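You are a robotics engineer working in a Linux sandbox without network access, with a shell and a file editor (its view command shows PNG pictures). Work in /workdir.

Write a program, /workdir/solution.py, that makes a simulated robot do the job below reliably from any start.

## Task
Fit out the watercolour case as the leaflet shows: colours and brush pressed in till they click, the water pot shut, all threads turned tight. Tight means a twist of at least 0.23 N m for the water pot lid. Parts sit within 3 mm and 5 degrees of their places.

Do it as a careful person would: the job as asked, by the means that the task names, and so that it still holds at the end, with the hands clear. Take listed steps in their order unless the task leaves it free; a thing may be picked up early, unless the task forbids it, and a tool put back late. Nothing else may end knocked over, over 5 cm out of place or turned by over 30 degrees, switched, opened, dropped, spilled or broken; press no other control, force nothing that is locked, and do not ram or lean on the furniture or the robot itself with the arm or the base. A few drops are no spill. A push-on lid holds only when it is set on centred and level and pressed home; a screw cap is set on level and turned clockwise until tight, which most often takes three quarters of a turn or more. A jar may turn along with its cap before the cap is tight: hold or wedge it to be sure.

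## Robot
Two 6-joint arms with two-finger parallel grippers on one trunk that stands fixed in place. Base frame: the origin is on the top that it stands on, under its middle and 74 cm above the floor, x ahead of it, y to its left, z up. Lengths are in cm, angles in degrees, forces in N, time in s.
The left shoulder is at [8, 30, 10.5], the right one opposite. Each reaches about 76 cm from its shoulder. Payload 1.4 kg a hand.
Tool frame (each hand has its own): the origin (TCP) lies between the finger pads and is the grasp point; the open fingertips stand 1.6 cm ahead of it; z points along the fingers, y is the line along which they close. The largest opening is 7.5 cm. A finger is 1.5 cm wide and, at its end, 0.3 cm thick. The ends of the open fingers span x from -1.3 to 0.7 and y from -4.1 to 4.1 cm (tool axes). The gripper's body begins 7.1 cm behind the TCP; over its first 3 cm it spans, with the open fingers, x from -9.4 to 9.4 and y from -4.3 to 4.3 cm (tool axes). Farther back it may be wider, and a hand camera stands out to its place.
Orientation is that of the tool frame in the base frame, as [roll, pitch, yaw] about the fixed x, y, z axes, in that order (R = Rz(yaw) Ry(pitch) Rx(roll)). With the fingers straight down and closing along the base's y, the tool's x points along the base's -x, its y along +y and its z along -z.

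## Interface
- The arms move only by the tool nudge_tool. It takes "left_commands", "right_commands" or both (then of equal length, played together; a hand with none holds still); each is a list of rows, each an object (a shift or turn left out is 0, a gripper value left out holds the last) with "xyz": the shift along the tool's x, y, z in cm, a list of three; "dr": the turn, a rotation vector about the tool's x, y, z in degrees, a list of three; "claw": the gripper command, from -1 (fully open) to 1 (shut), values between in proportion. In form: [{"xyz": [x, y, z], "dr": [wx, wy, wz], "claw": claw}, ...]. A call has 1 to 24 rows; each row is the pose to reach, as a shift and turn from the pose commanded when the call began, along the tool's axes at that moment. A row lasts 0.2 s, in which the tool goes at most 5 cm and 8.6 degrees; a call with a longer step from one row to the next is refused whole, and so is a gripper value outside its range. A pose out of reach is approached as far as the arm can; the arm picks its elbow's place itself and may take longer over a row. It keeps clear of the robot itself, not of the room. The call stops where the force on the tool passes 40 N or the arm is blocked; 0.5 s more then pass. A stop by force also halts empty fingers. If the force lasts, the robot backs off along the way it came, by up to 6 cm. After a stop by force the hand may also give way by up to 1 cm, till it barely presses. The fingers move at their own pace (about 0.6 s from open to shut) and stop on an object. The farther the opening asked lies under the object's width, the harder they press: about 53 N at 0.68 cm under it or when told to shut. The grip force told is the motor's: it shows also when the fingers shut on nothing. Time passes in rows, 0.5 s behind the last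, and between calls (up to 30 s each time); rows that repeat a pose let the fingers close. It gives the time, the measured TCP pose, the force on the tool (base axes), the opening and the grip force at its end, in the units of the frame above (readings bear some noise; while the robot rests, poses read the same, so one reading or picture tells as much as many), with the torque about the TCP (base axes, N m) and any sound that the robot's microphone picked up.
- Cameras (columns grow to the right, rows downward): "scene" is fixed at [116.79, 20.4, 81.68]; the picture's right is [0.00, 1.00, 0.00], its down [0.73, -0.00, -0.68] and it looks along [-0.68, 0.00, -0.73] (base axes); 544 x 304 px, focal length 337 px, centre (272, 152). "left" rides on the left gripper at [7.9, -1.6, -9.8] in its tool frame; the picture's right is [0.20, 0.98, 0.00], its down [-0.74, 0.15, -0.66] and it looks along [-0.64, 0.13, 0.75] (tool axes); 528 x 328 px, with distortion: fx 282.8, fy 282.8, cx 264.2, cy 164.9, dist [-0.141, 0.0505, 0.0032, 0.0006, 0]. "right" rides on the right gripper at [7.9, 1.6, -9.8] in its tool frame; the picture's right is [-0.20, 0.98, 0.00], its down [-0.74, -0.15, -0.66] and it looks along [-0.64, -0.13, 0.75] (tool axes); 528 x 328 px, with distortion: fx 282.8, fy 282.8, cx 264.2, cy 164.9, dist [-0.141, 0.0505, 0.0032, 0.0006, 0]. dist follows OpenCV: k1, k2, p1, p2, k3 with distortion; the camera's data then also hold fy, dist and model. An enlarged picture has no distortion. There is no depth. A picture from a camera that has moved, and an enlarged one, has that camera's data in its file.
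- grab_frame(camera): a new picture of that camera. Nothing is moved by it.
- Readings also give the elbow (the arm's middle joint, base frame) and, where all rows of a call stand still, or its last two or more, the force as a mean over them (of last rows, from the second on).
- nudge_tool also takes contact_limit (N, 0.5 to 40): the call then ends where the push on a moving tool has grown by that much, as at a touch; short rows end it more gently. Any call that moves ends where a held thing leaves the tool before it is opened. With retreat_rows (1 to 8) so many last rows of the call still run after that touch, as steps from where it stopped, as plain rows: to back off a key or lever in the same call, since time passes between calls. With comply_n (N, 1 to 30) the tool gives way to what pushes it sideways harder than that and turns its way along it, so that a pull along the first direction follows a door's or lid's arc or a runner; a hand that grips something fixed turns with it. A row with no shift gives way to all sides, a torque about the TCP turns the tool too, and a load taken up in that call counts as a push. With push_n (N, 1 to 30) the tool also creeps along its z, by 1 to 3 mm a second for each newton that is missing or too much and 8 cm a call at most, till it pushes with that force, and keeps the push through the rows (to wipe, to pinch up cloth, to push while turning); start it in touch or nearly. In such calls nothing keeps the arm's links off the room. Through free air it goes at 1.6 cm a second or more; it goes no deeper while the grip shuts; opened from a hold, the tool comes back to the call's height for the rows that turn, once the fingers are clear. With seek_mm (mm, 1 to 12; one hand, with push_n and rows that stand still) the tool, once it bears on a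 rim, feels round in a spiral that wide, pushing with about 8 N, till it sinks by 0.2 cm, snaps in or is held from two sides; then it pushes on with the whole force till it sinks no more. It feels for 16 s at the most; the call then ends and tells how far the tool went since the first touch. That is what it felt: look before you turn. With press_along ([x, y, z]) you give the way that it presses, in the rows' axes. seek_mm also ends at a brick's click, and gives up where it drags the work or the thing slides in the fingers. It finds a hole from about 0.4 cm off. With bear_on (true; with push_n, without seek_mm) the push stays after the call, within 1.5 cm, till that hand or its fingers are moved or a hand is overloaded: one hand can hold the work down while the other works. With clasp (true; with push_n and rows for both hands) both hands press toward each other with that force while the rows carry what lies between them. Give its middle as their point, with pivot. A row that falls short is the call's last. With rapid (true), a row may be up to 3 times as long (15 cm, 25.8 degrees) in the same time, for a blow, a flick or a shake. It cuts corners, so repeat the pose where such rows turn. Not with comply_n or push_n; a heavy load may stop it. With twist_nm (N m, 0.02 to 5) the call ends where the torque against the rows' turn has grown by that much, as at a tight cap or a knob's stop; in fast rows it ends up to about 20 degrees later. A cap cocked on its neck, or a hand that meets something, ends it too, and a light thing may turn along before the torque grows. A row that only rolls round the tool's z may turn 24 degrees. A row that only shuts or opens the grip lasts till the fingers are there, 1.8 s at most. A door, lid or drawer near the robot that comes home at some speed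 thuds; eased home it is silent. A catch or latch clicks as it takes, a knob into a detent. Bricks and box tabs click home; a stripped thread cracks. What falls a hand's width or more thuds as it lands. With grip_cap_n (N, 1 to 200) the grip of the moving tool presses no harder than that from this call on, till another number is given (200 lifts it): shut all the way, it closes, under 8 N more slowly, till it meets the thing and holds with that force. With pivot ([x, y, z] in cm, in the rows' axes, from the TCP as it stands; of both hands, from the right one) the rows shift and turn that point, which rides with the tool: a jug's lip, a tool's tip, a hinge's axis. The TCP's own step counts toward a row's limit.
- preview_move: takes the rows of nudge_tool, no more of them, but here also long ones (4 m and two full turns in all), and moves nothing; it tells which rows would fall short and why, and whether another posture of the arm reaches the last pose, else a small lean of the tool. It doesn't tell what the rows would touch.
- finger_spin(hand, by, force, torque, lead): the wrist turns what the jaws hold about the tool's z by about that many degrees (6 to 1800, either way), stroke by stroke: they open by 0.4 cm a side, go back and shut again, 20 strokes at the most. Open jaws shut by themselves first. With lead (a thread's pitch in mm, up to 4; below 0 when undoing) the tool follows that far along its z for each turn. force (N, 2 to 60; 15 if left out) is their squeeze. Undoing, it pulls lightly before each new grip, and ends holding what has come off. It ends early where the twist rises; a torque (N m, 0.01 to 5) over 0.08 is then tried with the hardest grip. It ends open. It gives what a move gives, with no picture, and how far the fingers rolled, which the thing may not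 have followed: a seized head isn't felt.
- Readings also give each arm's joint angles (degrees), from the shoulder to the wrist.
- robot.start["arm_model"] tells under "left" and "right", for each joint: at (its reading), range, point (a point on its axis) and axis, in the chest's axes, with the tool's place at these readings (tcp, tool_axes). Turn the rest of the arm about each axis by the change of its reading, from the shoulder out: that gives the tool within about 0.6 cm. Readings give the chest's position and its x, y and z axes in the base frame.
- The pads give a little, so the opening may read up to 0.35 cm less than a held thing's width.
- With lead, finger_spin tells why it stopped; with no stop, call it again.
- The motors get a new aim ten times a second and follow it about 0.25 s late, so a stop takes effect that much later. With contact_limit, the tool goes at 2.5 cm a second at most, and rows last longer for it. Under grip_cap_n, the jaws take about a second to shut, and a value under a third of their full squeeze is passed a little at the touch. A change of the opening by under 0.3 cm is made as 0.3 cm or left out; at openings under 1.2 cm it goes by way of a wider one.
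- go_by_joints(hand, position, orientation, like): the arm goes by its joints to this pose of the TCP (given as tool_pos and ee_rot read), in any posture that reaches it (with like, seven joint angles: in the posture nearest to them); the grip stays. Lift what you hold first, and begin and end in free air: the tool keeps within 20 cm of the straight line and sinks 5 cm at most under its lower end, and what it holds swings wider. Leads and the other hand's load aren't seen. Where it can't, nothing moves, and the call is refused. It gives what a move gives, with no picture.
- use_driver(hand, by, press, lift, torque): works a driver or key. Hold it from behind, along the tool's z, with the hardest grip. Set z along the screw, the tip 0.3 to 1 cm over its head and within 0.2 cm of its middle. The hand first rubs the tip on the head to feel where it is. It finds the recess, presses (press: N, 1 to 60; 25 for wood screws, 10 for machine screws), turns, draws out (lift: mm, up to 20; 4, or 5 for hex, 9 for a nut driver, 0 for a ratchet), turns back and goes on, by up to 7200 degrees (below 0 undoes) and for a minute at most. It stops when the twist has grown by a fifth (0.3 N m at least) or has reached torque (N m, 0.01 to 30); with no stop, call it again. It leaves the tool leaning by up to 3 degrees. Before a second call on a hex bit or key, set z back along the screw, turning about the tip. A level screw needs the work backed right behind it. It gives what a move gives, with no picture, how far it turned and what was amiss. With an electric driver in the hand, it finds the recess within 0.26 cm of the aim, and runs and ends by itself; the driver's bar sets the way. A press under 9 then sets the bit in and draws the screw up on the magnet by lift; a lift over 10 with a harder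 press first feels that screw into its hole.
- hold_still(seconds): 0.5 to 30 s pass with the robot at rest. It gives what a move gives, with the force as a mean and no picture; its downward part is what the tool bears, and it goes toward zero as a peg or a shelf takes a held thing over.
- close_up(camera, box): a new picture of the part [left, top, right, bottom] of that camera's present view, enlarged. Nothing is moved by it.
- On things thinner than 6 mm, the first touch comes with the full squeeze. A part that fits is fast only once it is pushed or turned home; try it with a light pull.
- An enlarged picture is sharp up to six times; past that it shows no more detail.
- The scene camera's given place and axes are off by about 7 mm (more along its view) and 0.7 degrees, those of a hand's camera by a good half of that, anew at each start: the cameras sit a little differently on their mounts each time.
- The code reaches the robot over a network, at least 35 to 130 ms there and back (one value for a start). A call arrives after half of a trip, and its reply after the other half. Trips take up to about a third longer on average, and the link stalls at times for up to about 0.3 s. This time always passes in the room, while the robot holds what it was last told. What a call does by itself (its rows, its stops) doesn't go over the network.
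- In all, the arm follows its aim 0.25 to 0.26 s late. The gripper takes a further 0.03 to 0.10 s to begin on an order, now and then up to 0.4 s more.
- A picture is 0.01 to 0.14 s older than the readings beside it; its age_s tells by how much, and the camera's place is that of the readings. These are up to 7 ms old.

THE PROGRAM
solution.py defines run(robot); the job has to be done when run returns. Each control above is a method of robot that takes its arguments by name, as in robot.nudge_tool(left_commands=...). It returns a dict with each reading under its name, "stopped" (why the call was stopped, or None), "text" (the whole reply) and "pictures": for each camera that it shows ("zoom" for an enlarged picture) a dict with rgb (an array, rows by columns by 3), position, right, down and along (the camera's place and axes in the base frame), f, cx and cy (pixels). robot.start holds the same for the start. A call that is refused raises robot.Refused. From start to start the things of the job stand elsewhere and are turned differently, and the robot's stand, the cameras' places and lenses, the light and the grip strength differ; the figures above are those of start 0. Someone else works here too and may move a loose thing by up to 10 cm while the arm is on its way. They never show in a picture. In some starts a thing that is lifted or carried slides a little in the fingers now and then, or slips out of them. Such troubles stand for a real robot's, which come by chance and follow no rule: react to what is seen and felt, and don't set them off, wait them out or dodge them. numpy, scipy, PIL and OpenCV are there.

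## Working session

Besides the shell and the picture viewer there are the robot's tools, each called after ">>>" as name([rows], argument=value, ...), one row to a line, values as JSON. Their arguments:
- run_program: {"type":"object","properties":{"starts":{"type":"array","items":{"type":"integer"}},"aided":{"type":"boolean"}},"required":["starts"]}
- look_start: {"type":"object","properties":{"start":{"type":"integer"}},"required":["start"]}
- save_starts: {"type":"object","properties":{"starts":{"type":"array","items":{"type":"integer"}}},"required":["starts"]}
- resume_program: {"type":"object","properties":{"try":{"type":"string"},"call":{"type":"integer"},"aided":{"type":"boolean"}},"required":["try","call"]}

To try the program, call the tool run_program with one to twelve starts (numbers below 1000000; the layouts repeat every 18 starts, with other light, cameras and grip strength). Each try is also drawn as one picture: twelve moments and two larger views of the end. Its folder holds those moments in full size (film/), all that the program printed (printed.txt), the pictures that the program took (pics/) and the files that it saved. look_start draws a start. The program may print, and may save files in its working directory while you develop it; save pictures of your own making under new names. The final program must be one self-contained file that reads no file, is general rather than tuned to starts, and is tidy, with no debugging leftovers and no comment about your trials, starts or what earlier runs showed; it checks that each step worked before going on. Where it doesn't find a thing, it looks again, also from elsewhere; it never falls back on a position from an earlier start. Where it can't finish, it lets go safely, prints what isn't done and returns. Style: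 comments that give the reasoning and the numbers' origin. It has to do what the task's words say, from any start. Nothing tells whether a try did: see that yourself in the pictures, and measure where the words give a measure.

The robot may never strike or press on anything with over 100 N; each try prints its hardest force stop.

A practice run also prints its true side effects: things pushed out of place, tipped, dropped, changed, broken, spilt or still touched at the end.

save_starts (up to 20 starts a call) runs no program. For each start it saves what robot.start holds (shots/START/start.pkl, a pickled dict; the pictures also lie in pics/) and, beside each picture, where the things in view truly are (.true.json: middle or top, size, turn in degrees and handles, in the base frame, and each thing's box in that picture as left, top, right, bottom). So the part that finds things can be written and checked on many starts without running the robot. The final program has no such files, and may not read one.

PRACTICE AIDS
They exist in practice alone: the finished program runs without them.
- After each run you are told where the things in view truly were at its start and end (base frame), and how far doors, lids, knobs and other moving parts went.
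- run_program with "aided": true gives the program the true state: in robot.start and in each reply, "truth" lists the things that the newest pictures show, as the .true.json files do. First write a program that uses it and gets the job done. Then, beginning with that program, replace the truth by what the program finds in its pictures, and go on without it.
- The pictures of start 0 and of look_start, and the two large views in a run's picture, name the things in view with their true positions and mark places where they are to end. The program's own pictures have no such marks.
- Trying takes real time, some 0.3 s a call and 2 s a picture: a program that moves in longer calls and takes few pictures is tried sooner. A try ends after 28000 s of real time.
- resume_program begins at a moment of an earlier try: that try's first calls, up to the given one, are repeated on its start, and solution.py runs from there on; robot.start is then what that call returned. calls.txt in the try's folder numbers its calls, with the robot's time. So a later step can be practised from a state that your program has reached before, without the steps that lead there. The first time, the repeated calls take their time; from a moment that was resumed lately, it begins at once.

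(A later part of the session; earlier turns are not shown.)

```bash
cd /workdir && cat src/h_job.py
```

```text
# ======================================================================================
# Taking things and setting them down
# ======================================================================================

def grasp(azimuth, tilt, height):
    """Tool poses in a thing's frame: the pads on its middle, the fingertips this high over its foot."""
    T = tool(np.zeros(3), azimuth, tilt)
    lowest = (carry(T, FINGER[:, :3])[..., 2] - FINGER[:, 3]).min(-1)
    T[..., :3, 3] = -carry(T, [0, 0, 0.95])
    T[..., 2, 3] = height - lowest
    return T


def grasps_of(name):
    """The ways to grip a thing: tool poses in its frame, and its width between the fingers."""
    tilts = np.arange(-25, 56, 5)
    if name in COLOURS:
        # A block goes 0.5 cm into its well, and the fingertips have to stay clear of the board.
        azimuth, tilt = grid([0, 90, 180, 270], tilts)
        return grasp(azimuth, tilt, 0.9), np.where(azimuth % 180, BLOCK[0], BLOCK[1])
    if name == "brush":
        azimuth, tilt = grid([0, 180], tilts)
        return grasp(azimuth, tilt, 0.12), 0 * tilt + 2 * BRUSH_RADIUS
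    azimuth, tilt = grid(np.arange(0, 360, 15), tilts)
    if name == "pot":
        return grasp(azimuth, tilt, 2.0), 0 * tilt + 2 * POT_RADIUS
    return grasp(azimuth, tilt, HEIGHTS[name] - LID_HEIGHT + 0.3), 0 * tilt + 2 * LID_RADIUS


def touches(point, azimuth, tilt, roll):
    """Tool poses in which the shut fingertips rest on a point."""
    T = tool(np.zeros(3), azimuth, tilt, roll)
    tips = carry(T, [[x, y, 1.45] for x in (-0.35, 0.55) for y in (-0.25, 0.25)])
    T[..., :3, 3] = point - np.concatenate([tips[..., :2].mean(-2), tips[..., 2:].min(-2)], -1)
    return T


def tilt_of(T):
    return lean_of(T @ pose(FINGERS_DOWN))


class Handler(World):
    OPEN, RELEASE = 1.6, 0.7  # how much wider than a thing the fingers are to take it, and to let go
    RISE = 4.0  # the height over a grasp from which the camera sees the thing out of the fingers' shade

    def __init__(self, robot):
        super().__init__(robot)
        self.width, self.refused = 0.0, []  # what the fingers read on the thing; tool poses that didn't work

    def costs(self, poses, opening, without):
        """How awkward it is to bring the tool down to these poses; infinite where it can't be done."""
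        Q = inverse(self.hand.base, np.array([poses, shifted(poses, self.RISE * UP)]))
        room = self.hand.room(Q).min(0)
        fine, coarse = np.full((2, len(poses)), -1.0)
        space = self.space(opening, without, loaded=False)
        fine[room > 2], coarse[room > 2] = np.minimum(*(space.gaps(q[room > 2]) for q in Q))
        cost = (np.maximum(1 - room / 20, 0) ** 2 * 3 + np.maximum(1 - coarse / 3, 0) ** 2 * 4
                + np.maximum(1 - fine / 0.7, 0) * 2 + (tilt_of(poses) / 35) ** 2
                + np.maximum(Q[0, :, 2] / 20 - 6, 0) ** 2)  # an elbow folded past 120 degrees brings the hand near the body
        refused = np.zeros(len(poses), bool)
        for T in self.refused:
            refused |= (norm(poses[:, :3, 3] - T[:3, 3], axis=1) < 1) & (norm(poses[:, :3, :3] - T[:3, :3], axis=(1, 2)) < 0.3)
        return np.where((fine > 0.1) & (coarse > 0.5) & ~refused, cost, np.inf)

    def plan(self, name, goals, steepest=90):
        """The best grasp with which a thing can be taken and also set down at one of the goals."""
        G, widths = grasps_of(name)
        cost = np.full(len(G), np.inf)
        for width in set(widths):
            ways = np.flatnonzero((widths == width) & (tilt_of(G) <= steepest))
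            pick = self.costs(self.things[name] @ G[ways], width + self.OPEN, [name])
            ways, pick = ways[np.argsort(pick)[:16]], np.sort(pick)[:16]
            if pick[0] < np.inf:
                place = self.costs((goals @ G[ways, None]).reshape(-1, 4, 4), width + self.RELEASE, [name])
                cost[ways] = pick + 1.5 * place.reshape(len(ways), -1).min(1)
        return (G[cost.argmin()], widths[cost.argmin()]) if cost.min() < np.inf else None

    def best_goal(self, goals, steepest=90):
        """The goal that the thing in the hand is set down at most easily, if any."""
        poses = goals @ inv(self.in_hand)
        cost = self.costs(poses, self.hand.opening + self.RELEASE, [self.held]) + np.where(tilt_of(poses) > steepest + 4, np.inf, 0)
        cost += 0.02 * norm(poses[:, :3, 3] - self.hand.pose[:3, 3], axis=1)
        return cost.argmin() if cost.min() < np.inf else None

    def free_spots(self, name, radius=4.5):
        """Poses on the bare table, with that much room, where the hand can reach straight down."""
        waist = WAIST[self.hand.side] * [1, 1, 0]
        out, angle = grid(np.arange(22, 41, 3), np.arange(-110, 111, 6))
        spots = waist + out[:, None] * heading(angle)
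        spots = spots[self.over_table(spots) > 2.5]
        reach = 9.5 if name == "brush" else 0
        obstacles = self.space(without=[name]).obstacles + [MAST] + sum(COLUMNS.values(), [])
        room = np.min([distance(spots + 0.5 * UP, o) for o in obstacles], axis=0) - reach
        ease = np.minimum(room, radius + 2) - 0.1 * np.abs(norm(spots - waist, axis=1) - 31)
        chosen = []
        for k in np.argsort(-ease):
            if room[k] > min(radius, room.max() - 1) and all(norm(spots[k] - p) > 5 for p in chosen):
                chosen.append(spots[k])
        return np.array([level(x, y, 0, yaw) for x, y, _ in chosen[:8] for yaw in range(0, 360, 30)])

    def hover(self, T):
        """Go to the place above a pose; tells whether the robot will let the tool down from there."""
        self.travel(inverse(self.hand.base, shifted(T, self.RISE * UP)))
        if self.hand.reaches(np.array([shifted(T, self.RISE * UP), T])):
            return True
        self.refused.append(T)
        return False

    def refind(self, name):
        """Find a thing precisely, in a new picture; tells whether it is where it was thought to be."""
        before = self.things[name]
        self.look()
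        if name not in self.seen:
            view, spread = self.view, (1, 1, 0.1, 0.3, 0.3, 6)
            fit = (fit_block(view, before, spread, 10) if name in COLOURS else fit_brush(view, before, spread, 10)
                   if name == "brush" else fit_round(view, before, name, spread, 10))
            self.things[name] = before
            if fit.share < 0.6 or name in COLOURS and COLOURS[paint_of(view, fit.T).argmin()] != name:
                self.search(name)
                return False
            self.things[name] = level(*fit.T[:2, 3], before[2, 3], yaw_of(fit.T))
        # Of the poses that look alike, keep the one that the grasp was planned for.
        after = self.things[name]
        turn = yaw_of(after) - yaw_of(before)
        turn = wrap(turn, 180) if name in COLOURS else wrap(turn) if name == "brush" else 0
        self.things[name] = level(*after[:3, 3], yaw_of(before) + turn)
        return norm(after[:3, 3] - before[:3, 3]) < 1.2 and abs(turn) < 8

    def approach(self, name, G):
        """Find a thing precisely and hover over the tool pose G of its frame; tells whether all is as planned."""
        top = carry(self.things[name], UP * HEIGHTS[name])
        sight = carry(self.things[name] @ G, CAMERA_IN_TOOL[self.hand.side]) + self.RISE * UP - top
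        if sight[2] > 0.5 * norm(sight):
            return self.hover(self.things[name] @ G) and self.refind(name)
        # From a hand that leans far the camera only grazes the table, so look from higher up first.
        return self.face(top) and self.refind(name) and self.hover(self.things[name] @ G)

    def pick(self, name, G, width):
        hand = self.hand
        hand.grip = 1 - (width + self.OPEN) / 3.75
        if not self.approach(name, G):
            return
        T = self.things[name] @ G
        if self.costs(T[None], width + self.OPEN, [name])[0] == np.inf:
            return
        if hand.settle(shifted(T, min(HEIGHTS[name], 3.0) * UP), 0.2) > 0.6 or hand.settle(T, 0.18) > 0.6:
            self.refused.append(T)
            raise Trouble(f"the fingers don't get round the {name}")
        hand.set_opening(0)
        if not -0.45 < hand.opening - width < 0.25:
            hand.set_opening(width + self.OPEN)
            if name == "brush":  # one picture hardly tells whether it lies on its rest or on the table
                self.brush_height = self.things[name][2, 3] = REST_HEIGHT - self.brush_height
            raise Trouble(f"the grip missed the {name}")
        # The closing fingers have squared it and drawn it to their middle.
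        off = untwist(inv(G) @ inv(self.things.pop(name)) @ hand.pose)
        self.held, self.in_hand, self.width = name, inv(G @ twist(off * [1, 0, 1, 0, 1, 0])), hand.opening
        if name == "brush":
            self.brush_height = 0.0
        self.rise()

    def rise(self, by=RISE):
        self.hand.move(shifted(self.hand.pose, by * UP))

    def let_go(self):
        name, hand = self.held, self.hand
        self.things[name], self.held = hand.pose @ self.in_hand, None
        hand.set_opening(hand.opening + 0.15 + self.RELEASE)
        self.rise()

    def still_held(self):
        """Whether the fingers still read the thing's width; if not, note where it was lost."""
        if self.held and self.hand.opening < self.width - 0.6:
            self.lost_at[self.held], self.held = self.hand.pose[:3, 3] * [1, 1, 0], None
        return self.held is not None

    def see_load(self, view):
        """Things slide in the fingers at times."""
        name = self.held
        if not self.still_held():
            raise Trouble(f"the {name} has slipped out")
        if name == "brush":
            # The end of its red handle, the last five points of the outline, shows how far it has slid.
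            fit = fit_brush(view, self.hand.pose @ self.in_hand, (0.7, 0.05, 0.1, 0, 3, 0.7), 30)
            if fit.share > 0.3 and fit.agree[-5:].sum() >= 2:
                self.in_hand = inv(self.hand.pose) @ fit.T
        else:
            in_hand, strength = find_in_hand(view, self.hand.pose, name, self.in_hand)
            if strength > 0.35:
                self.in_hand = in_hand

    def set_down(self, spots):
        """Set the thing in the hand on the table, at one of these poses."""
        name, hand = self.held, self.hand
        for _ in range(4):
            k = self.best_goal(shifted(spots, 0.4 * UP))  # the fingers may have gripped it quite low
            if k is not None and self.hover(spots[k] @ inv(self.in_hand)):
                self.look()
                self.see_load(self.view)
                if self.best_goal(shifted(spots[k:k + 1], 0.4 * UP)) is not None:
                    hand.settle(shifted(spots[k] @ inv(self.in_hand), 0.8 * UP), 0.3)
                    hand.follow(hand.line(shifted(spots[k] @ inv(self.in_hand), -0.15 * UP)), 0.15)
                    self.let_go()
                    self.things[name] = upright(self.things[name])
                    return
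        raise Trouble(f"no place to set the {name} down")

    def plan_drag(self, name):
        """How to draw a thing that can't be gripped to a better place: a tool pose in which the back
        of the shut fingers lies over its far edge, and the shift. None if there is no way."""
        waist, at = WAIST[self.hand.side], self.things[name][:3, 3]
        out = bearing(at - waist)
        azimuth, tilt, roll = grid(out + np.arange(-180, 180, 7.5), [0, 10, 20, 30, 36, 42, *range(48, 69, 3)], [-90, 90])
        edge = LID_RADIUS + 0 * tilt if name in ROUND else np.abs(heading(azimuth - yaw_of(self.things[name]))) @ BLOCK / 2
        obstacles = self.space(without=[name]).obstacles + [MAST] + sum(COLUMNS.values(), [])
        # The less the fingertips reach past that edge, the shorter the stroke. On a block's top they
        # slip about as easily as it slides, and it tips over if they get near its front edge.
        for past, lengths in ((1.5, [4, 8, 12]), (1.0, [4, 8, 12]), (0.5, [3]), (-0.5, [1.5]), (-1.1, [1.0])):
            slope = np.radians(79 - tilt)  # the fingers thicken by 11 degrees
            height = np.clip(HEIGHTS[name] - past * np.tan(slope), 0.6, HEIGHTS[name])
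            T = touches(at + (edge + past)[:, None] * heading(azimuth) + height[:, None] * UP, azimuth, tilt, roll)
            cost = self.costs(T, 0, [name])
            # Its way has to be bare, and to end nearer to where the arm works best, 35 cm out.
            length, angle = grid(lengths, out + np.arange(0, 360, 10))
            shifts = length[:, None] * heading(angle)
            ways = at + 0.5 * UP + shifts[:, None] * np.linspace(0.25, 1, 8)[:, None]
            room = np.min([distance(ways, o) for o in obstacles], axis=0)
            gain = abs(norm((at - waist)[:2]) - 35) - np.abs(norm((at + shifts - waist)[:, :2], axis=1) - 35)
            gain += 2 * (np.minimum(room[:, -1], 4) - min(4, *(distance(at + 0.5 * UP, o) for o in obstacles)))
            fair = (room.min(1) > 2.4) & (self.over_table(at + shifts) > -1) & (gain > 0.3 * length)
            for shift in shifts[fair][np.argsort(-gain[fair])]:
                aslant = np.abs(wrap(azimuth - bearing(-shift)))
                total = np.where(aslant < 32, cost + (aslant / 15) ** 2, np.inf)
                for part in (0.25, 0.5, 0.75, 1):
                    total[total < np.inf] += self.costs(shifted(T[total < np.inf], part * shift), 0, [name]) / 2
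                if total.min() < np.inf:
                    return T[total.argmin()], shift
        return None

    def drag(self, name, T, shift):
        hand, at = self.hand, self.things[name][:3, 3]
        hand.grip = 1
        if self.approach(name, inv(self.things[name]) @ T):
            T = shifted(T, self.things[name][:3, 3] - at)
            hand.settle(shifted(T, 1.6 * UP), 0.25)
            # Where the fingertips can't get far below the edge, they have to bear on it.
            press = np.interp(carry(T, [0, 0, 1.45])[2], [0.9, 1.7], [0, 3])
            hand.follow(hand.line(T), 0.15, press)
            hand.follow(inverse(hand.base, between(T, shifted(T, shift), np.linspace(0.05, 1, 20))), 0.25, press)
            self.things[name] = shifted(self.things[name], shift)
            self.rise()

    def fetch(self, name, goals, steepest=90):
        """Get a thing into the hand such that it can be set at one of the poses that goals() gives,
        by way of the table if need be; gives that goal's number."""
        for _ in range(10):
            if self.held:
                k = self.best_goal(goals(), steepest) if self.held == name else None
                if k is not None:
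                    return k
                self.set_down(self.free_spots(self.held))
            if name not in self.things:
                self.search(name)
            plan = self.plan(name, goals(), steepest) or self.plan(name, self.free_spots(name))
            if plan:
                self.pick(name, *plan)
            elif name != "brush" and (plan := self.plan_drag(name)):
                self.drag(name, *plan)
            elif self.face(self.things[name][:3, 3]) and self.refind(name):
                break
        raise Trouble(f"the {name} can't be taken")
```

```bash
cd /workdir && cat src/i_job.py
```

```text
# ======================================================================================
# The job
# ======================================================================================

CLOCKWISE = np.arange(0, -360, -10)  # azimuths of the tool as it turns the lid
LID_GRASP = grasp(0.0, 0.0, 0.3)
# The second hand holds the pot low and a little from below, with its fingertips 1.2 cm past the
# axis. That keeps it over 1 cm from the first, however that is turned.
POT_GRASP = tool(1.2 * UP, 0, 102) @ pose(p=(0, 0, -0.4))
STAND_OFF = pose(p=(0, 0, -10))  # where the second hand waits, from its hold on the pot
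TIGHT = 0.36  # N m: the 0.23 that is asked, and three times the scatter of the reading


class Job(Handler):
    def __init__(self, robot):
        super().__init__(robot)
        self.other_ready, self.twist = False, 0.0

    # ---------------------------------------------------------------- into the case

    def clicked(self):
        return any("snap" in sound or "click" in sound for sound in self.robot.heard)

    def press(self, forces):
        """Press down ever harder, till the click."""
        for force in forces:
            if self.clicked() or self.hand.bear([-force * UP] * 2):
                break
        self.hand.relax()

    def lay_in(self, name, seats, depth):
        """Fetch a part and lower it into one of its seats (poses in the case's frame), which begin
        that much higher. It ends with the part there, still held."""
        hand, (G, widths) = self.hand, grasps_of(name)
        # A hand that leans little sees and presses best.
        possible = self.costs((self.things["case"] @ seats[:2, None] @ G).reshape(-1, 4, 4), widths.min() + self.RELEASE, [name]) < np.inf
        if not possible.any():
            raise Trouble(f"the place of the {name} is out of reach")
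        steepest = max(np.resize(tilt_of(G), len(possible))[possible].min() + 11, 31)
        seat = seats[self.fetch(name, lambda: self.things["case"] @ seats, steepest)]

        def target(rise):
            return shifted(self.things["case"] @ seat @ inv(self.in_hand), rise * UP)

        for _ in range(4):
            aimed = target(0)
            if not self.hover(aimed):
                raise Trouble(f"the hand can't bring the {name} to its place")
            self.look()
            self.see_load(self.view)
            if not self.see_case(self.view):
                self.look_at_case()
                aimed = target(0)
                self.hover(aimed)
            if norm(target(0)[:3, 3] - aimed[:3, 3]) < 1:
                break
        if self.costs(target(0)[None], hand.opening + self.RELEASE, [name])[0] == np.inf:
            raise Trouble(f"the hand has no room at the place of the {name}")
        hand.settle(target(depth + 1.6), 0.2)
        for _ in range(3):
            hand.settle(target(depth + 0.4), 0.07)
            view = hand.look()
            self.see_load(view)
            self.see_case(view)
            if norm((target(0) - hand.pose)[:2, 3]) < 0.1:
                break
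        self.robot.heard.clear()
        hand.follow(hand.line(target(0)), 0.2)
        # A light push to each side in turn lets it slide off the lead-in; a firmer one, off the rim.
        for push, count in ((1.5, 4), (3.0, 8)):
            if not self.clicked():
                sides = push * heading(yaw_of(self.things["case"]) + np.repeat([0, 180, 90, 270, 45, 225, 135, 315][:count], 2))
                hand.bear(np.r_[sides, [[0, 0, 0]]] - 3 * UP)
            if self.clicked() or hand.pose[2, 3] - target(0)[2, 3] < 0.55 * depth:
                return seat
        raise Trouble(f"the {name} doesn't go into its place")

    def press_on_top(self, name, point):
        """Press a part that lies in its place with the shut fingertips."""
        hand = self.hand
        T = touches(point, *grid(np.arange(0, 360, 15), np.arange(0, 41, 5), [0]))
        cost = self.costs(T, 0, [name])
        hand.grip = 1
        if cost.min() == np.inf or not self.hover(T[cost.argmin()]):
            raise Trouble(f"the fingertips don't reach the {name}")
        hand.settle(shifted(T[cost.argmin()], 0.6 * UP), 0.15)
        hand.follow(hand.line(shifted(T[cost.argmin()], -0.2 * UP)), 0.15)
        self.press((5, 14, 19, 24, 30))
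        self.rise()

    def click_in(self, name):
        """Press a colour into its well, or the brush into its clips."""
        if name == "brush":
            seat = self.lay_in(name, level(*BRUSH_SEAT)[None], CLIP_TOP - BRUSH_SEAT[2])
        else:
            seat = self.lay_in(name, level(*WELLS[name], np.array([0, 180])), BOARD[2] - WELLS[name][2])
        self.press((8, 13, 18, 23))
        self.let_go()
        self.things[name] = self.things["case"] @ seat
        if not self.clicked():
            self.press_on_top(name, carry(self.things[name], UP * HEIGHTS[name]))
        if not self.clicked():
            raise Trouble(f"the {name} doesn't click")
        self.seated.add(name)

    def seat_pot(self):
        name = "shut pot"
        if self.held:  # it hangs askew after the twisting; the table squares it
            self.set_down(self.free_spots(name))
        seat = self.lay_in(name, level(*RING, np.arange(0, 360, 30)), RING_TOP - RING[2])
        self.hand.bear([-5 * UP] * 2)
        self.hand.relax()
        self.let_go()
        self.things[name] = self.things["case"] @ seat
        self.seated.add(name)

    # ---------------------------------------------------------------- the lid

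    def ready_other_hand(self):
        """Calibrate the other arm too. Both arms see the case, which ties their maps together."""
        self.tuck()
        with self.other_hand() as hand:
            hand.frame = np.eye(4)
            try:
                case = self.calibrate()[2]
            finally:
                self.tuck()
        self.look_at_case()
        frame = upright(self.things["case"]) @ inv(case)
        span = norm(carry(frame, WAIST[hand.side]) - WAIST[self.hand.side])
        if abs(span - norm(WAIST["left"] - WAIST["right"])) > 1.5 or abs(yaw_of(frame)) > 14:
            raise Trouble("the arms disagree on where the case is")
        hand.frame, self.other_ready = frame, True

    def turns_at(self, pot, without):
        """The longest run of azimuths through which the hand can turn the lid of a pot at this pose."""
        possible = self.costs(pot @ level(0, 0, LID_SHUT, CLOCKWISE) @ LID_GRASP, 2 * LID_RADIUS + self.OPEN, without) < np.inf
        lengths = np.cumprod([np.roll(possible, -k) for k in range(len(possible))], axis=0).sum(0)
        return CLOCKWISE[lengths.argmax()] + CLOCKWISE[:lengths.max()]

    def regrip_lid(self, lids):
        """Open the fingers, turn back through these poses of the lid, and grip it at the first."""
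        hand = self.hand
        hand.set_opening(2 * LID_RADIUS + self.OPEN)
        hand.follow(inverse(hand.base, lids[::-1] @ LID_GRASP))
        hand.settle(lids[0] @ LID_GRASP, 0.12)
        hand.set_opening(0)
        if abs(hand.opening - self.width) > 0.3:
            raise Trouble("the grip missed the lid")

    def screw_lid(self):
        """Set the lid on the pot and run it down its thread. It ends with the shut pot in the hand."""
        hand = self.hand
        if "pot" not in self.things:
            self.search("pot")

        def turns(pot):
            return self.turns_at(level(*pot[:2, 3]), ["pot", "lid"])

        if len(turns(self.things["pot"])) < 14:
            spots = self.free_spots("pot").reshape(-1, 12, 4, 4)
            room = np.array([len(turns(spot[0])) for spot in spots])
            spots = spots[room >= min(room.max(), 16)].reshape(-1, 4, 4)
            self.fetch("pot", lambda: spots)
            self.set_down(spots)

        def lid_at(height, azimuth):
            return level(*self.things["pot"][:2, 3], height, azimuth)

        self.fetch("lid", lambda: lid_at(LID_SET, CLOCKWISE[::3]), 1)
        self.in_hand = self.in_hand @ level(0, 0, 0, yaw_of(inv(self.in_hand) @ pose(FINGERS_DOWN)))
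        for _ in range(3):
            azimuths = turns(self.things["pot"])[1:-1]
            if len(azimuths) < 7:
                raise Trouble("no room to turn the lid")
            self.travel(inverse(hand.base, lid_at(11.5, azimuths[0]) @ inv(self.in_hand)))  # lower down, the lid hides the pot
            if self.refind("pot"):
                break
        else:
            raise Trouble("the pot doesn't stay in its place")
        self.see_load(self.view)
        hand.settle(lid_at(LID_SET + 1.8, azimuths[0]) @ inv(self.in_hand), 0.2)
        self.see_load(hand.look())
        hand.settle(lid_at(LID_SET + 0.6, azimuths[0]) @ inv(self.in_hand), 0.08)
        hand.follow(hand.line(lid_at(LID_SET - 0.1, azimuths[0]) @ inv(self.in_hand)), 0.15)
        # The thread takes a turn and a half. Pressed down with 16 N, the pot stands still for that
        # and then slips round on the table, at about 0.12 N m.
        turned = 0
        while turned < 640:
            if turned:
                self.regrip_lid(level(*(hand.pose @ self.in_hand)[:2, 3], max(LID_SET - PITCH * turned / 360, LID_SHUT), azimuths))
                self.in_hand = inv(LID_GRASP)
            hand.bear([-6 * UP])
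            way = level(*(hand.pose @ self.in_hand)[:3, 3], azimuths[1:]) @ inv(self.in_hand)
            if hand.follow(inverse(hand.base, way), press=16):
                raise Trouble("turning the lid was stopped: " + hand.reply["stopped"])
            hand.relax()
            turned += azimuths[0] - azimuths[-1]
        # If the thread has taken, the pot comes along.
        del self.things["pot"]
        self.rise(8)
        self.look()
        if "pot" in self.seen:
            raise Trouble("the lid's thread has not taken")
        self.held, self.round, self.in_hand = "shut pot", ["shut pot"], self.in_hand @ level(0, 0, -LID_SHUT)

    def meeting(self):
        """A pose of the pot in the air where the other hand can hold it, and the azimuths through
        which this one can turn its lid. So high up, the wrist needs the pot to lean a little."""
        x, y, z, turn, lean = grid(np.arange(24, 47, 4), np.arange(-28, 29, 4), [9, 12, 15], [-20, 0, 20], [10, 20, 30])
        feet = np.c_[x, y, z]
        out, across = (bearing(feet - WAIST[hand.side]) for hand in (self.hand, self.other))
        pots = pose(rot(2, out) @ rot(1, -lean) @ rot(2, across + turn - out), feet)
        with self.other_hand():
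            cost = self.costs(pots @ POT_GRASP, 7.5, ["other arm"]) + self.costs(pots @ POT_GRASP @ STAND_OFF, 7.5, [])
        cost += self.costs(pots @ level(0, 0, LID_SHUT, out - across - turn) @ LID_GRASP, 2 * LID_RADIUS + self.OPEN, ["other arm"])
        cost += (lean / 20) ** 2 + 0.03 * norm(feet - self.hand.pose[:3, 3], axis=1)
        cost[self.over_table(feet) < 2] = np.inf
        for k in np.argsort(cost)[:40]:
            azimuths = self.turns_at(pots[k], ["other arm"])
            if cost[k] < np.inf and len(azimuths) >= 14:
                return pots[k], azimuths[len(azimuths) // 2 - 6:][:12]
        raise Trouble("no room for both hands at the pot")

    def tighten(self):
        """The table can't hold the pot against the twist that is asked, so the other hand does."""
        hand, name = self.hand, "shut pot"
        if not self.held:
            self.fetch(name, lambda: self.free_spots(name), 1)
            self.in_hand = self.in_hand @ level(0, 0, 0, yaw_of(inv(self.in_hand) @ pose(FINGERS_DOWN)))
        pot, azimuths = self.meeting()

        def twist_read():
            return hand.reply[hand.side + "_moment"] @ pot[:3, 2]

        with self.other_hand() as other:
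            other.grip = -1
            self.travel(inverse(other.base, pot @ POT_GRASP @ STAND_OFF))
        try:
            self.travel(inverse(hand.base, pot @ level(0, 0, 0, azimuths[0]) @ inv(self.in_hand)))
            self.see_load(hand.look())
            # A turn in free air shows how much of the twist that is read is the wrist's own friction.
            hand.move(pot @ level(0, 0, 0, azimuths[1]) @ inv(self.in_hand))
            friction = twist_read()
            pot[:3, 3] = (hand.pose @ self.in_hand)[:3, 3]
            other.settle(pot @ POT_GRASP @ pose(p=(0, 0, -4)), 0.3)
            other.settle(pot @ POT_GRASP, 0.25)
            other.set_opening(0)
            DEBUG(self, ('gripped', friction))
            if not -0.45 < other.opening - 2 * POT_RADIUS < 0.25:
                raise Trouble("the other hand missed the pot")
            for stroke in range(8):
                if stroke:
                    self.regrip_lid(hand.pose @ self.in_hand @ level(0, 0, LID_SHUT, azimuths[1:] - azimuths[-1]))
                    self.in_hand = inv(level(0, 0, LID_SHUT) @ LID_GRASP)
                start = hand.pose @ self.in_hand
                # The twist grows by about 0.07 N m in each of these steps.
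                for angle in np.arange(5, azimuths[1] - azimuths[-1] + 1, 5):
                    if hand.follow(inverse(hand.base, start @ level(0, 0, 0, -angle) @ inv(self.in_hand))):
                        raise Trouble("tightening was stopped: " + hand.reply["stopped"])
                    self.twist = twist_read() - friction
                    DEBUG(self, (angle, self.twist))
                    if self.twist >= TIGHT:
                        break
                hand.relax()
                if self.twist >= TIGHT:
                    return
            raise Trouble("the lid doesn't get tight")
        finally:
            with self.other_hand():
                other.set_opening(7.5)
                if norm(other.pose[:3, 3] - pot[:3, 3]) < 8:
                    other.move(other.pose @ STAND_OFF)
                self.tuck()

    # ---------------------------------------------------------------- the whole

    def recover(self):
        """Get the hand clear after a step has failed."""
        self.robot.hold_still(seconds=0.5)
        self.hand.aim = None
        self.still_held()
        if self.hand.pose[2, 3] < 8:
            self.rise()

    def attempt(self, step, *arguments):
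        """Do a step, and again if it fails; tells whether it worked."""
        for _ in range(4):
            try:
                step(*arguments)
                return True
            except Trouble as trouble:
                print(f"{step.__name__}: {trouble}")
                with contextlib.suppress(Trouble):
                    self.recover()
        return False

    def clear_off(self):
        if self.held:
            self.set_down(self.free_spots(self.held))
        self.tuck()


def run(robot):
    job = Job(robot)
    if not job.attempt(job.survey):
        print("Not done: the case was not found, so nothing is fitted.")
        return
    for name in ORDER + ["brush"]:
        job.attempt(job.click_in, name)
    if job.attempt(job.ready_other_hand) and job.attempt(job.screw_lid) and job.attempt(job.tighten):
        job.attempt(job.seat_pot)
    job.attempt(job.clear_off)
    undone = [name for name in ORDER + ["brush", "shut pot"] if name not in job.seated]
    print("Not in place: " + ", ".join(undone) if undone else "All parts are in place.")


def DEBUG(*a): pass
```

```bash
cd /workdir && cat src/e_plan.py src/f_hand.py
```

```text
# ======================================================================================
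# Keeping clear: the robot keeps its arms off itself, but not off the room.
# ======================================================================================

CAMERA_IN_TOOL = {side: np.array([7.85, 1.6 * sign, -9.75]) for side, sign in MIRROR.items()}
# Balls (x, thickness, z, radius) along the two edges of a finger, from pictures of the hand: it
# is a flat triangle, straight on the camera's side and spreading to x = -9.4 on the other.
FINGER = np.array([[0.45, 0.15, 1.3, 0.2], [0.45, 0.25, 0.3, 0.3], [0.4, 0.35, -0.8, 0.4],
                   [0.3, 0.55, -2.2, 0.6], [0.0, 0.9, -4.0, 1.0], [-0.3, 1.2, -6.0, 1.3],
                   [-0.3, 0.15, 1.3, 0.2], [-0.9, 0.25, 0.3, 0.3], [-1.5, 0.35, -0.8, 0.4],
                   [-2.4, 0.55, -2.2, 0.6], [-4.2, 0.9, -4.0, 1.0], [-6.0, 1.2, -5.8, 1.3],
                   [-8.2, 1.2, -6.5, 1.3]])
RAIL = np.array([[x, y, -8.5, 1.4] for x in (-7.5, -4, -0.5) for y in (-2.9, 2.9)])
MOTOR = np.array([[-4.4, 0, z, 3.2] for z in (-11, -14, -17, -20)])
# The robot's own fixed parts: the mast between the arms, and each arm's column and foot plate.
MAST = solid(pose(), (0, 0, 10), (0, 0, 10), 5.5)
COLUMNS = {side: [solid(pose(), (*at[:2], 7), (0, 0, 7), 6.0),
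                  solid(pose(), (*at[:2], 1), (*FOOT_PLATE / 2, 1))] for side, at in WAIST.items()}


def hand_balls(side, opening):
    """Balls in the tool frame that cover a hand; the twelve at the fingers' ends come first."""
    fingers = np.concatenate([(FINGER + [0, opening / 2, 0, 0]) * [1, s, 1, 1] for s in (1, -1)])
    fingers = fingers[np.argsort(fingers[:, 2] < -1, kind="stable")]
    camera = CAMERA_IN_TOOL[side]
    stalk = [[*(camera + k * (np.array([-2, 0, -13]) - camera)), r]
             for k, r in ((0, 1.6), (0.35, 1.0), (0.65, 1.0))]
    return np.concatenate([fingers, RAIL, MOTOR, stalk])


def arm_balls(base, q, balls):
    """Centres and radii of the hand's balls, then of nine along the arm, in the base frame."""
    shoulder, elbow, wrist, T = links(base, q)
    along = [elbow + k * (wrist - elbow) for k in (1, 0.8, 0.6, 0.4, 0.2, 0)]
    along += [shoulder + k * (elbow - shoulder) for k in (0.8, 0.6, 0.4)]
    return (np.concatenate([carry(T, balls[:, :3]), np.stack(along, -2)], -2),
            np.r_[balls[:, 3], 4.2, 4, 4, 4.5, 5, 5, 4, 4, 4])


def distance(points, obstacle):
    to_box, half, radius, margin = obstacle
    d = np.abs(carry(to_box, points)) - half
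    across = np.hypot(np.maximum(d[..., 0], 0), np.maximum(d[..., 1], 0)) - radius
    across += np.minimum(np.maximum(d[..., 0], d[..., 1]), 0)
    return (np.hypot(np.maximum(across, 0), np.maximum(d[..., 2], 0))
            + np.minimum(np.maximum(across, d[..., 2]), 0) - margin)


class Space:
    """What one arm, with a given opening and load, has to keep clear of."""

    def __init__(self, hand, opening, obstacles, other, load=None):
        self.side, self.base, self.obstacles = hand.side, hand.base, obstacles
        self.other_arm = other and arm_balls(other.base, other.q, hand_balls(other.side, other.opening))
        self.balls = hand_balls(hand.side, opening)
        self.fine = 12  # the balls that do the work, and so may come close
        if load is not None:
            self.balls, self.fine = np.concatenate([load, self.balls]), 12 + len(load)

    def gaps(self, q):
        """For each posture, the clearance of the fingertips with the load, and of the rest."""
        q = np.atleast_2d(q)
        result = np.full((2, len(q)), -99.0)
        valid = np.flatnonzero(leeway(q) >= 0)
        for part in np.array_split(valid, len(valid) // 500 + 1) if len(valid) else ():
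            points, radii = arm_balls(self.base, q[part], self.balls)
            gap = points[..., 2].copy()
            for obstacle in self.obstacles + [MAST]:
                gap = np.minimum(gap, distance(points, obstacle))
            for side, column in COLUMNS.items():
                n = len(self.balls) if side == self.side else len(radii)
                for obstacle in column:
                    gap[:, :n] = np.minimum(gap[:, :n], distance(points[:, :n], obstacle))
            # Its own upper arm is in the way of the hand when the arm is folded.
            n = len(self.balls)
            own = norm(points[:, :n, None] - points[:, None, -3:], axis=-1).min(-1) - 3.5
            gap[:, :n] = np.minimum(gap[:, :n], own)
            if self.other_arm and norm(points[:, ::4, None] - self.other_arm[0][::3], axis=-1).min() < 30:
                centres, sizes = self.other_arm
                gap = np.minimum(gap, (norm(points[:, :, None] - centres, axis=-1) - sizes).min(-1))
            gap -= radii
            result[:, part] = gap[:, :self.fine].min(1), gap[:, self.fine:].min(1)
        return result

    def gap(self, q):
        return self.gaps(q).min(0)

    def dense(self, corners):
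        """A way through these postures, in steps of 3 degrees at the most."""
        way = [corners[0][None]]
        for a, b in zip(corners, corners[1:]):
            way.append(np.linspace(a, b, int(np.abs(b - a).max() / 3) + 2)[1:])
        return np.concatenate(way)

    def route(self, start, goal, margin):
        """A way between two postures that keeps the margin. Where an end of it lies closer to
        something than that, the way has to draw off from there steadily."""
        ends = np.array([start, goal])
        tips, end_gaps = forward(self.base, ends)[:, :3, 3], self.gaps(ends)

        def clear(way):
            away = norm(forward(self.base, way)[:, None, :3, 3] - tips, axis=-1)
            need = (end_gaps[:, None] - 0.3 + 0.15 * away).min(-1)
            return (self.gaps(way) >= np.minimum(need, margin)).all()

        straight = self.dense([start, goal])
        arch = np.sin(np.linspace(0, np.pi, len(straight)))[:, None] ** 0.7 * UP
        for height in (0, 2, 4, 7, 11):
            way = inverse(self.base, shifted(forward(self.base, straight), height * arch))
            way = straight if height == 0 else self.dense(way) if way[:, 2].min() > min(*ends[:, 2], 45) - 1 else None
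            if way is not None and clear(way):
                return way
        # Else two trees of postures grow toward each other. They stay between the waist angles
        # of the ends, give or take 12 degrees, and fold the arm rather than stretch it, since
        # furniture beside the table is not known.
        low = np.maximum(np.minimum(*ends) - [12, 50, 30, 60, 30, 60], LOWEST + 4)
        high = np.minimum(np.maximum(*ends) + [12, 5, 40, 30, 30, 60], HIGHEST - 4)
        rng = np.random.default_rng(0)
        trees, weight = ([[start]], [[goal]]), np.array([1, 1, 1, 0.6, 0.5, 0.3])

        def grow(tree, toward, step):
            branch = tree[norm((np.array([b[-1] for b in tree]) - toward) * weight, axis=1).argmin()]
            move = toward - branch[-1]
            new = branch[-1] + move * min(1, step / max(norm(move * weight), 1e-6))
            if clear(self.dense([branch[-1], new])):
                tree.append(branch + [new])
                return True
            return False

        for turn in range(1500):
            one, other = trees[turn % 2], trees[1 - turn % 2]
            if grow(one, rng.uniform(low, high), rng.uniform(8, 30)) and grow(other, one[-1][-1], 999):
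                corners, way = trees[0][-1] + trees[1][-1][-2::-1], [start]
                while len(corners) > 1:
                    far = next(k for k in range(len(corners) - 1, 0, -1)
                               if k == 1 or clear(self.dense([corners[0], corners[k]])))
                    corners = corners[far:]
                    way.append(corners[0])
                return self.dense(way)
        raise Trouble("no clear way for the arm")


# ======================================================================================
# Moving a hand. The joints stop short of their aim by their friction, and the motors' readings
# are off by some degrees; both are learnt while the program runs.
# ======================================================================================

def plain(values):
    return [float(v) for v in values]


# What sets the true arm apart from its readings, with the likely values and their spreads: each
# joint's zero, the sag of four joints under gravity, each joint's play, the camera's mount (shift
# and turn), and the stand (height, roll, pitch). The waist's zero only turns the whole map.
ZERO, SAG, PLAY, MOUNT, STAND = (slice(a, b) for a, b in itertools.pairwise((0, 6, 10, 16, 22, 25)))
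LIKELY = np.r_[[0] * 6, [0.3] * 4, -0.14, -0.06, -0.02, -0.11, -0.14, -0.1, [0] * 9]
SPREAD = np.r_[0, [2.5] * 5, [0.6] * 4, [0.1] * 6, [0.35] * 3, [0.5] * 3, 0.4, 0.7, 0.7]
HOME = np.array([0.0, 25, 75, 80, 0, 0])  # the posture that the arms start in
STIFFNESS = np.radians([80, 80, 80, 10, 10, 10])  # N m for a degree of each joint, from touches


def gravity_levers(q):
    """The weight's torque on shoulder, elbow, wrist pitch and wrist yaw, scaled to about 1."""
    shoulder, elbow, wrist, T = links(pose(), q)
    hand, out = carry(T, [-4.4, 0, -11]), heading(q[..., 0])
    s, e, w, h = ((p * out).sum(-1) for p in (shoulder, elbow, wrist, hand))
    return np.stack([(h + 0.7 * w + 1.2 * e - 2.9 * s) / 100, (h + 0.7 * w - 1.7 * e) / 50, (h - w) / 12,
                     ((hand - wrist) * np.cross(UP, out)).sum(-1) / 6], -1)


def joint_errors(errors, read, sense):
    """True less read joint angles; sense tells which way each joint has moved last."""
    result = errors[ZERO] + errors[PLAY] * sense + 0 * read
    result[..., 1:5] += errors[SAG] * gravity_levers(read)
    return result


def true_base(errors, side):
    """Where the arm with these errors has to stand for its TCP to be read right in the home
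    posture, as it is on this robot."""
    height, roll, pitch = errors[STAND]
    base = pose(p=WAIST[side]) @ twist([0, 0, height, roll, pitch, 0])
    off = forward(base, HOME + joint_errors(errors, HOME, 0)) - forward(pose(p=WAIST[side]), HOME)
    return shifted(base, -off[:3, 3] * [1, 1, 0])


class Link:
    """The robot's controls. Any reply may bring sounds, and brings the readings of both hands."""

    def __init__(self, robot):
        self.robot, self.start, self.heard, self.hands = robot, robot.start, [], []

    def __getattr__(self, control):
        def call(**arguments):
            try:
                reply = getattr(self.robot, control)(**arguments)
            except self.robot.Refused as refusal:
                raise Trouble(f"the robot refused: {refusal}")
            self.heard += [line for line in reply["text"].splitlines() if line.startswith("heard")]
            for hand in self.hands:
                if hand.side + "_joint angles" in reply:
                    hand.take(reply)
            return reply
        return call


class Hand:
    def __init__(self, robot, side):
        self.robot, self.side = robot, side
        self.errors, self.nominal = LIKELY.copy(), pose(p=WAIST[side])
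        self.frame = np.eye(4)  # from this arm's map to the one in use
        # How far each joint trails its aim when it has moved up, and down.
        self.lag = np.array([[0.4, 1.05, 0.9, 1.3, 1.1, 0.95], [0.4, 1.4, 1.2, 1.3, 1.1, 0.95]])
        self.aim, self.read, self.sense = None, None, np.zeros(6)
        self.take(robot.start)
        robot.hands.append(self)
        self.mount = inv(self.read_pose) @ View(robot.start["pictures"][side]).T
        self.grip = 1 - self.opening / 3.75

    def take(self, reply):
        """Note the readings of a reply."""
        self.reply, before = reply, self.read
        turn = Rotation.from_euler("xyz", reply[self.side + "_ee_rot"], degrees=True).as_matrix()
        self.read_pose = pose(turn, reply[self.side + "_tool_pos"])
        j, s = reply[self.side + "_joint angles"], MIRROR[self.side]
        self.read = np.array([s * j[0], j[1], j[3], j[4], s * (j[5] - 90), s * j[6]])
        fine = inverse(self.nominal, self.read_pose)  # the pose is told with more digits
        if np.abs(fine - self.read).max() < 0.2:
            self.read = fine
        if before is not None:
            self.sense = np.clip(self.sense + (self.read - before) / 0.12, -1, 1)
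        self.opening = reply[self.side + "_gripper_width"]

    @property
    def base(self):
        return self.frame @ true_base(self.errors, self.side)

    @property
    def q(self):
        """The true joint angles."""
        return self.read + joint_errors(self.errors, self.read, self.sense)

    @property
    def pose(self):
        return forward(self.base, self.q)

    def camera(self, errors, read, sense):
        true = read + joint_errors(errors, read, sense)
        return forward(self.frame @ true_base(errors, self.side), true) @ self.mount @ twist(errors[MOUNT])

    def fit(self, sights, split):
        """The errors with which these sights of the case (readings, senses, its pose in the camera's
        frame) agree best, if it was moved before the one numbered split. Gives the misfit, split,
        the errors, and the case's first and last pose."""
        read, sense, seen = (np.array(column) for column in zip(*sights))
        ends = (self.camera(self.errors, read, sense) @ seen)[[0, -1]]
        ends, count = level(ends[:, 0, 3], ends[:, 1, 3], 0, yaw_of(ends)), len(LIKELY)

        def unpack(x):
            dx, dy, turn = x[count:].reshape(2, 3).T
            cases = (ends @ level(dx, dy, 0, turn))[(np.arange(len(sights)) >= split).astype(int)]
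            return LIKELY + SPREAD * x[:count], cases

        def misses(x):
            errors, cases = unpack(x)
            off = untwist(inv(cases) @ self.camera(errors, read, sense) @ seen)
            return np.r_[x[:count], x[count:] / 100, (off / [0.1, 0.1, 0.1, 0.25, 0.25, 0.25]).ravel()]  # a picture's scatter

        result = least_squares(misses, np.zeros(count + 6), loss="soft_l1")
        errors, cases = unpack(result.x)
        return result.cost + 8 * (split > 0), split, errors, cases[0], cases[-1]

    def look(self):
        """A picture, with the camera's true pose."""
        view = View(self.robot.grab_frame(camera=self.side)["pictures"][self.side])
        view.T = self.camera(self.errors, self.read, self.sense)
        return view

    def anchor(self):
        """Rows count from the commanded pose, which can't be read: set it to a known one."""
        T = self.read_pose
        angles = Rotation.from_matrix(T[:3, :3]).as_euler("xyz", degrees=True)
        self.robot.go_by_joints(hand=self.side, position=plain(T[:3, 3]), orientation=plain(angles),
                                like=plain(self.reply[self.side + "_joint angles"]))
        self.aim = T

    def command(self, aims, **options):
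        """Command the motors to these angles in turn; tells why it stopped, if it did."""
        if self.aim is None:
            self.anchor()
        poses, way = forward(self.nominal, np.clip(aims, LOWEST + 0.3, HIGHEST - 0.3)), []
        for a, b in zip([self.aim, *poses], poses):
            step = untwist(inv(a) @ b)
            count = int(max(norm(step[:3]) / 4.9, norm(step[3:]) / 8.4)) + 1  # a row's limits
            way += list(between(a, b, np.arange(1, count + 1) / count))
        for k in range(0, len(way), 24):
            part = way[k:k + 24]
            rows = [{"xyz": plain(s[:3]), "dr": plain(s[3:]), "claw": float(np.clip(self.grip, -1, 1))}
                    for s in untwist(inv(self.aim) @ np.array(part))]
            stopped = self.robot.nudge_tool(**{self.side + "_commands": rows}, **options)["stopped"]
            self.aim = None if stopped else part[-1]
            if stopped:
                return stopped
        return None

    @property
    def aims(self):
        """The angles that the motors are commanded to."""
        if self.aim is None:
            self.anchor()
        aims = inverse(self.nominal, self.aim)
        return self.read if np.isnan(aims).any() else aims

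    def lags(self, q):
        """The same in this posture: the shoulder's friction grows with the weight that it bears."""
        return self.lag * [1, 0.3 + 1.17 * abs(gravity_levers(q)[0]), 1, 1, 1, 1]

    def follow(self, way, pace=1.0, press=0.0, **options):
        """Move through these true postures, each joint led by its lag and its play; with press,
        bear down with that force (N) on the way."""
        way = np.concatenate([self.q[None], np.atleast_2d(way)])
        poses = forward(self.base, way)
        steps = untwist(inv(poses[:-1]) @ poses[1:])
        rows = np.max([norm(steps[:, :3], axis=1) / 3.6, norm(steps[:, 3:], axis=1) / 6.5, np.abs(np.diff(way, axis=0)).max(1) / 8], axis=0)
        # The real joints differ from the model's by the base's shift, most of all at a stretch. If that
        # difference changes by over 0.7 degrees a row, the hand strays from its readings by centimetres.
        drift = np.nan_to_num(np.abs(np.diff(inverse(self.nominal, poses) - way, axis=0)), nan=1.5).max(1)
        rows = np.r_[0, np.cumsum(np.maximum(rows / pace, drift / 0.4) + 1e-6)]
        marks = np.linspace(0, rows[-1], int(rows[-1]) + 2)[1:]
        at, sense, moved, aims = self.q, self.sense, np.zeros(6, bool), []
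        for q in np.stack([np.interp(marks, rows, joint) for joint in way.T], -1):
            moves = np.abs(q - at) > 0.08
            sense, at, moved = np.where(moves, np.sign(q - at), sense), np.where(moves, q, at), moved | moves
            wanted = q - joint_errors(self.errors, q - joint_errors(self.errors, q, sense), sense)
            # A joint that is to stay is aimed at the middle of its friction, where it won't creep.
            up, down = self.lags(q)
            aims.append(wanted + np.where(moved, np.where(sense > 0, up, -down), (up - down) / 2))
            if press:
                aims[-1] += self.strain(q, -press * UP)
        stopped = self.command(np.array(aims + aims[-1:]), **options)
        self.sense = np.where(moved, sense, self.sense)
        self.miss = np.where(moved, wanted - self.read, 0)
        return stopped

    def learn(self):
        """After a move through free air, take in by how much the joints missed. Near its own body
        and at full stretch the robot departs from the command; that says nothing about friction,
        and the commanded pose is then unknown."""
        if np.abs(self.miss).max() > 1.6:
            self.aim = None
        elif 35 < self.read[2] < 130:
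            miss = 0.5 * np.clip(self.miss, -0.5, 0.5)
            self.lag = np.clip(self.lag + [miss * (self.sense > 0), -miss * (self.sense < 0)], 0.1, 2.5)

    def room(self, Q):
        """How far postures are from the joints' ends, and from an elbow so straight that it is unsteady."""
        real = inverse(self.nominal, forward(self.base, Q))
        return np.minimum(leeway(Q), np.nan_to_num(np.minimum(Q, real)[..., 2]) - 22)

    def reaches(self, poses):
        """Whether the robot would let the tool go through these poses."""
        Q = inverse(self.base, poses)
        aims = forward(self.nominal, Q - joint_errors(self.errors, Q, 0))
        if self.aim is None:
            self.anchor()
        rows = [{"xyz": plain(s[:3]), "dr": plain(s[3:])} for s in untwist(inv(self.aim) @ aims)]
        return "every row is in reach" in self.robot.preview_move(**{self.side + "_commands": rows})["text"]

    def line(self, goal):
        """The postures on the TCP's straight way to a pose."""
        step = untwist(inv(self.pose) @ goal)
        count = int(max(norm(step[:3]), norm(step[3:]) / 3)) + 1
        way = inverse(self.base, between(self.pose, goal, np.arange(1, count + 1) / count))
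        if leeway(way).min() < 0:
            raise Trouble("the way leaves the arm's reach")
        return way

    def move(self, goal, pace=0.5):
        """Go straight to a pose, through free air."""
        if self.follow(self.line(goal), pace):
            raise Trouble("the hand met something: " + self.reply["stopped"])
        self.learn()

    def settle(self, goal, within=0.1):
        """The same, and again until the TCP is that near; tells how near it got."""
        for _ in range(4):
            self.move(goal)
            if norm(self.pose[:3, 3] - goal[:3, 3]) < within:
                break
        return norm(self.pose[:3, 3] - goal[:3, 3])

    def strain(self, q, forces):
        """A joint is a spring: how far past its place it is to be aimed for a force (N, base axes)."""
        return np.degrees(forces @ jacobian(self.base, q)[:3]) / 100 / STIFFNESS

    def bear(self, forces):
        """With the tool on something, exert these forces in turn, over and above the joints' friction."""
        beyond = self.strain(self.q, np.array(forces))
        return self.command(self.read + beyond + np.clip(beyond / 0.3, -1, 1) * self.lags(self.q).mean(0))

    def relax(self):
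        """Stop pressing."""
        self.command(self.read + (self.lag[:1] - self.lag[1:]) / 2)

    def set_opening(self, opening, **options):
        self.grip = 1 - opening / 3.75
        self.command([self.aims], **options)
```

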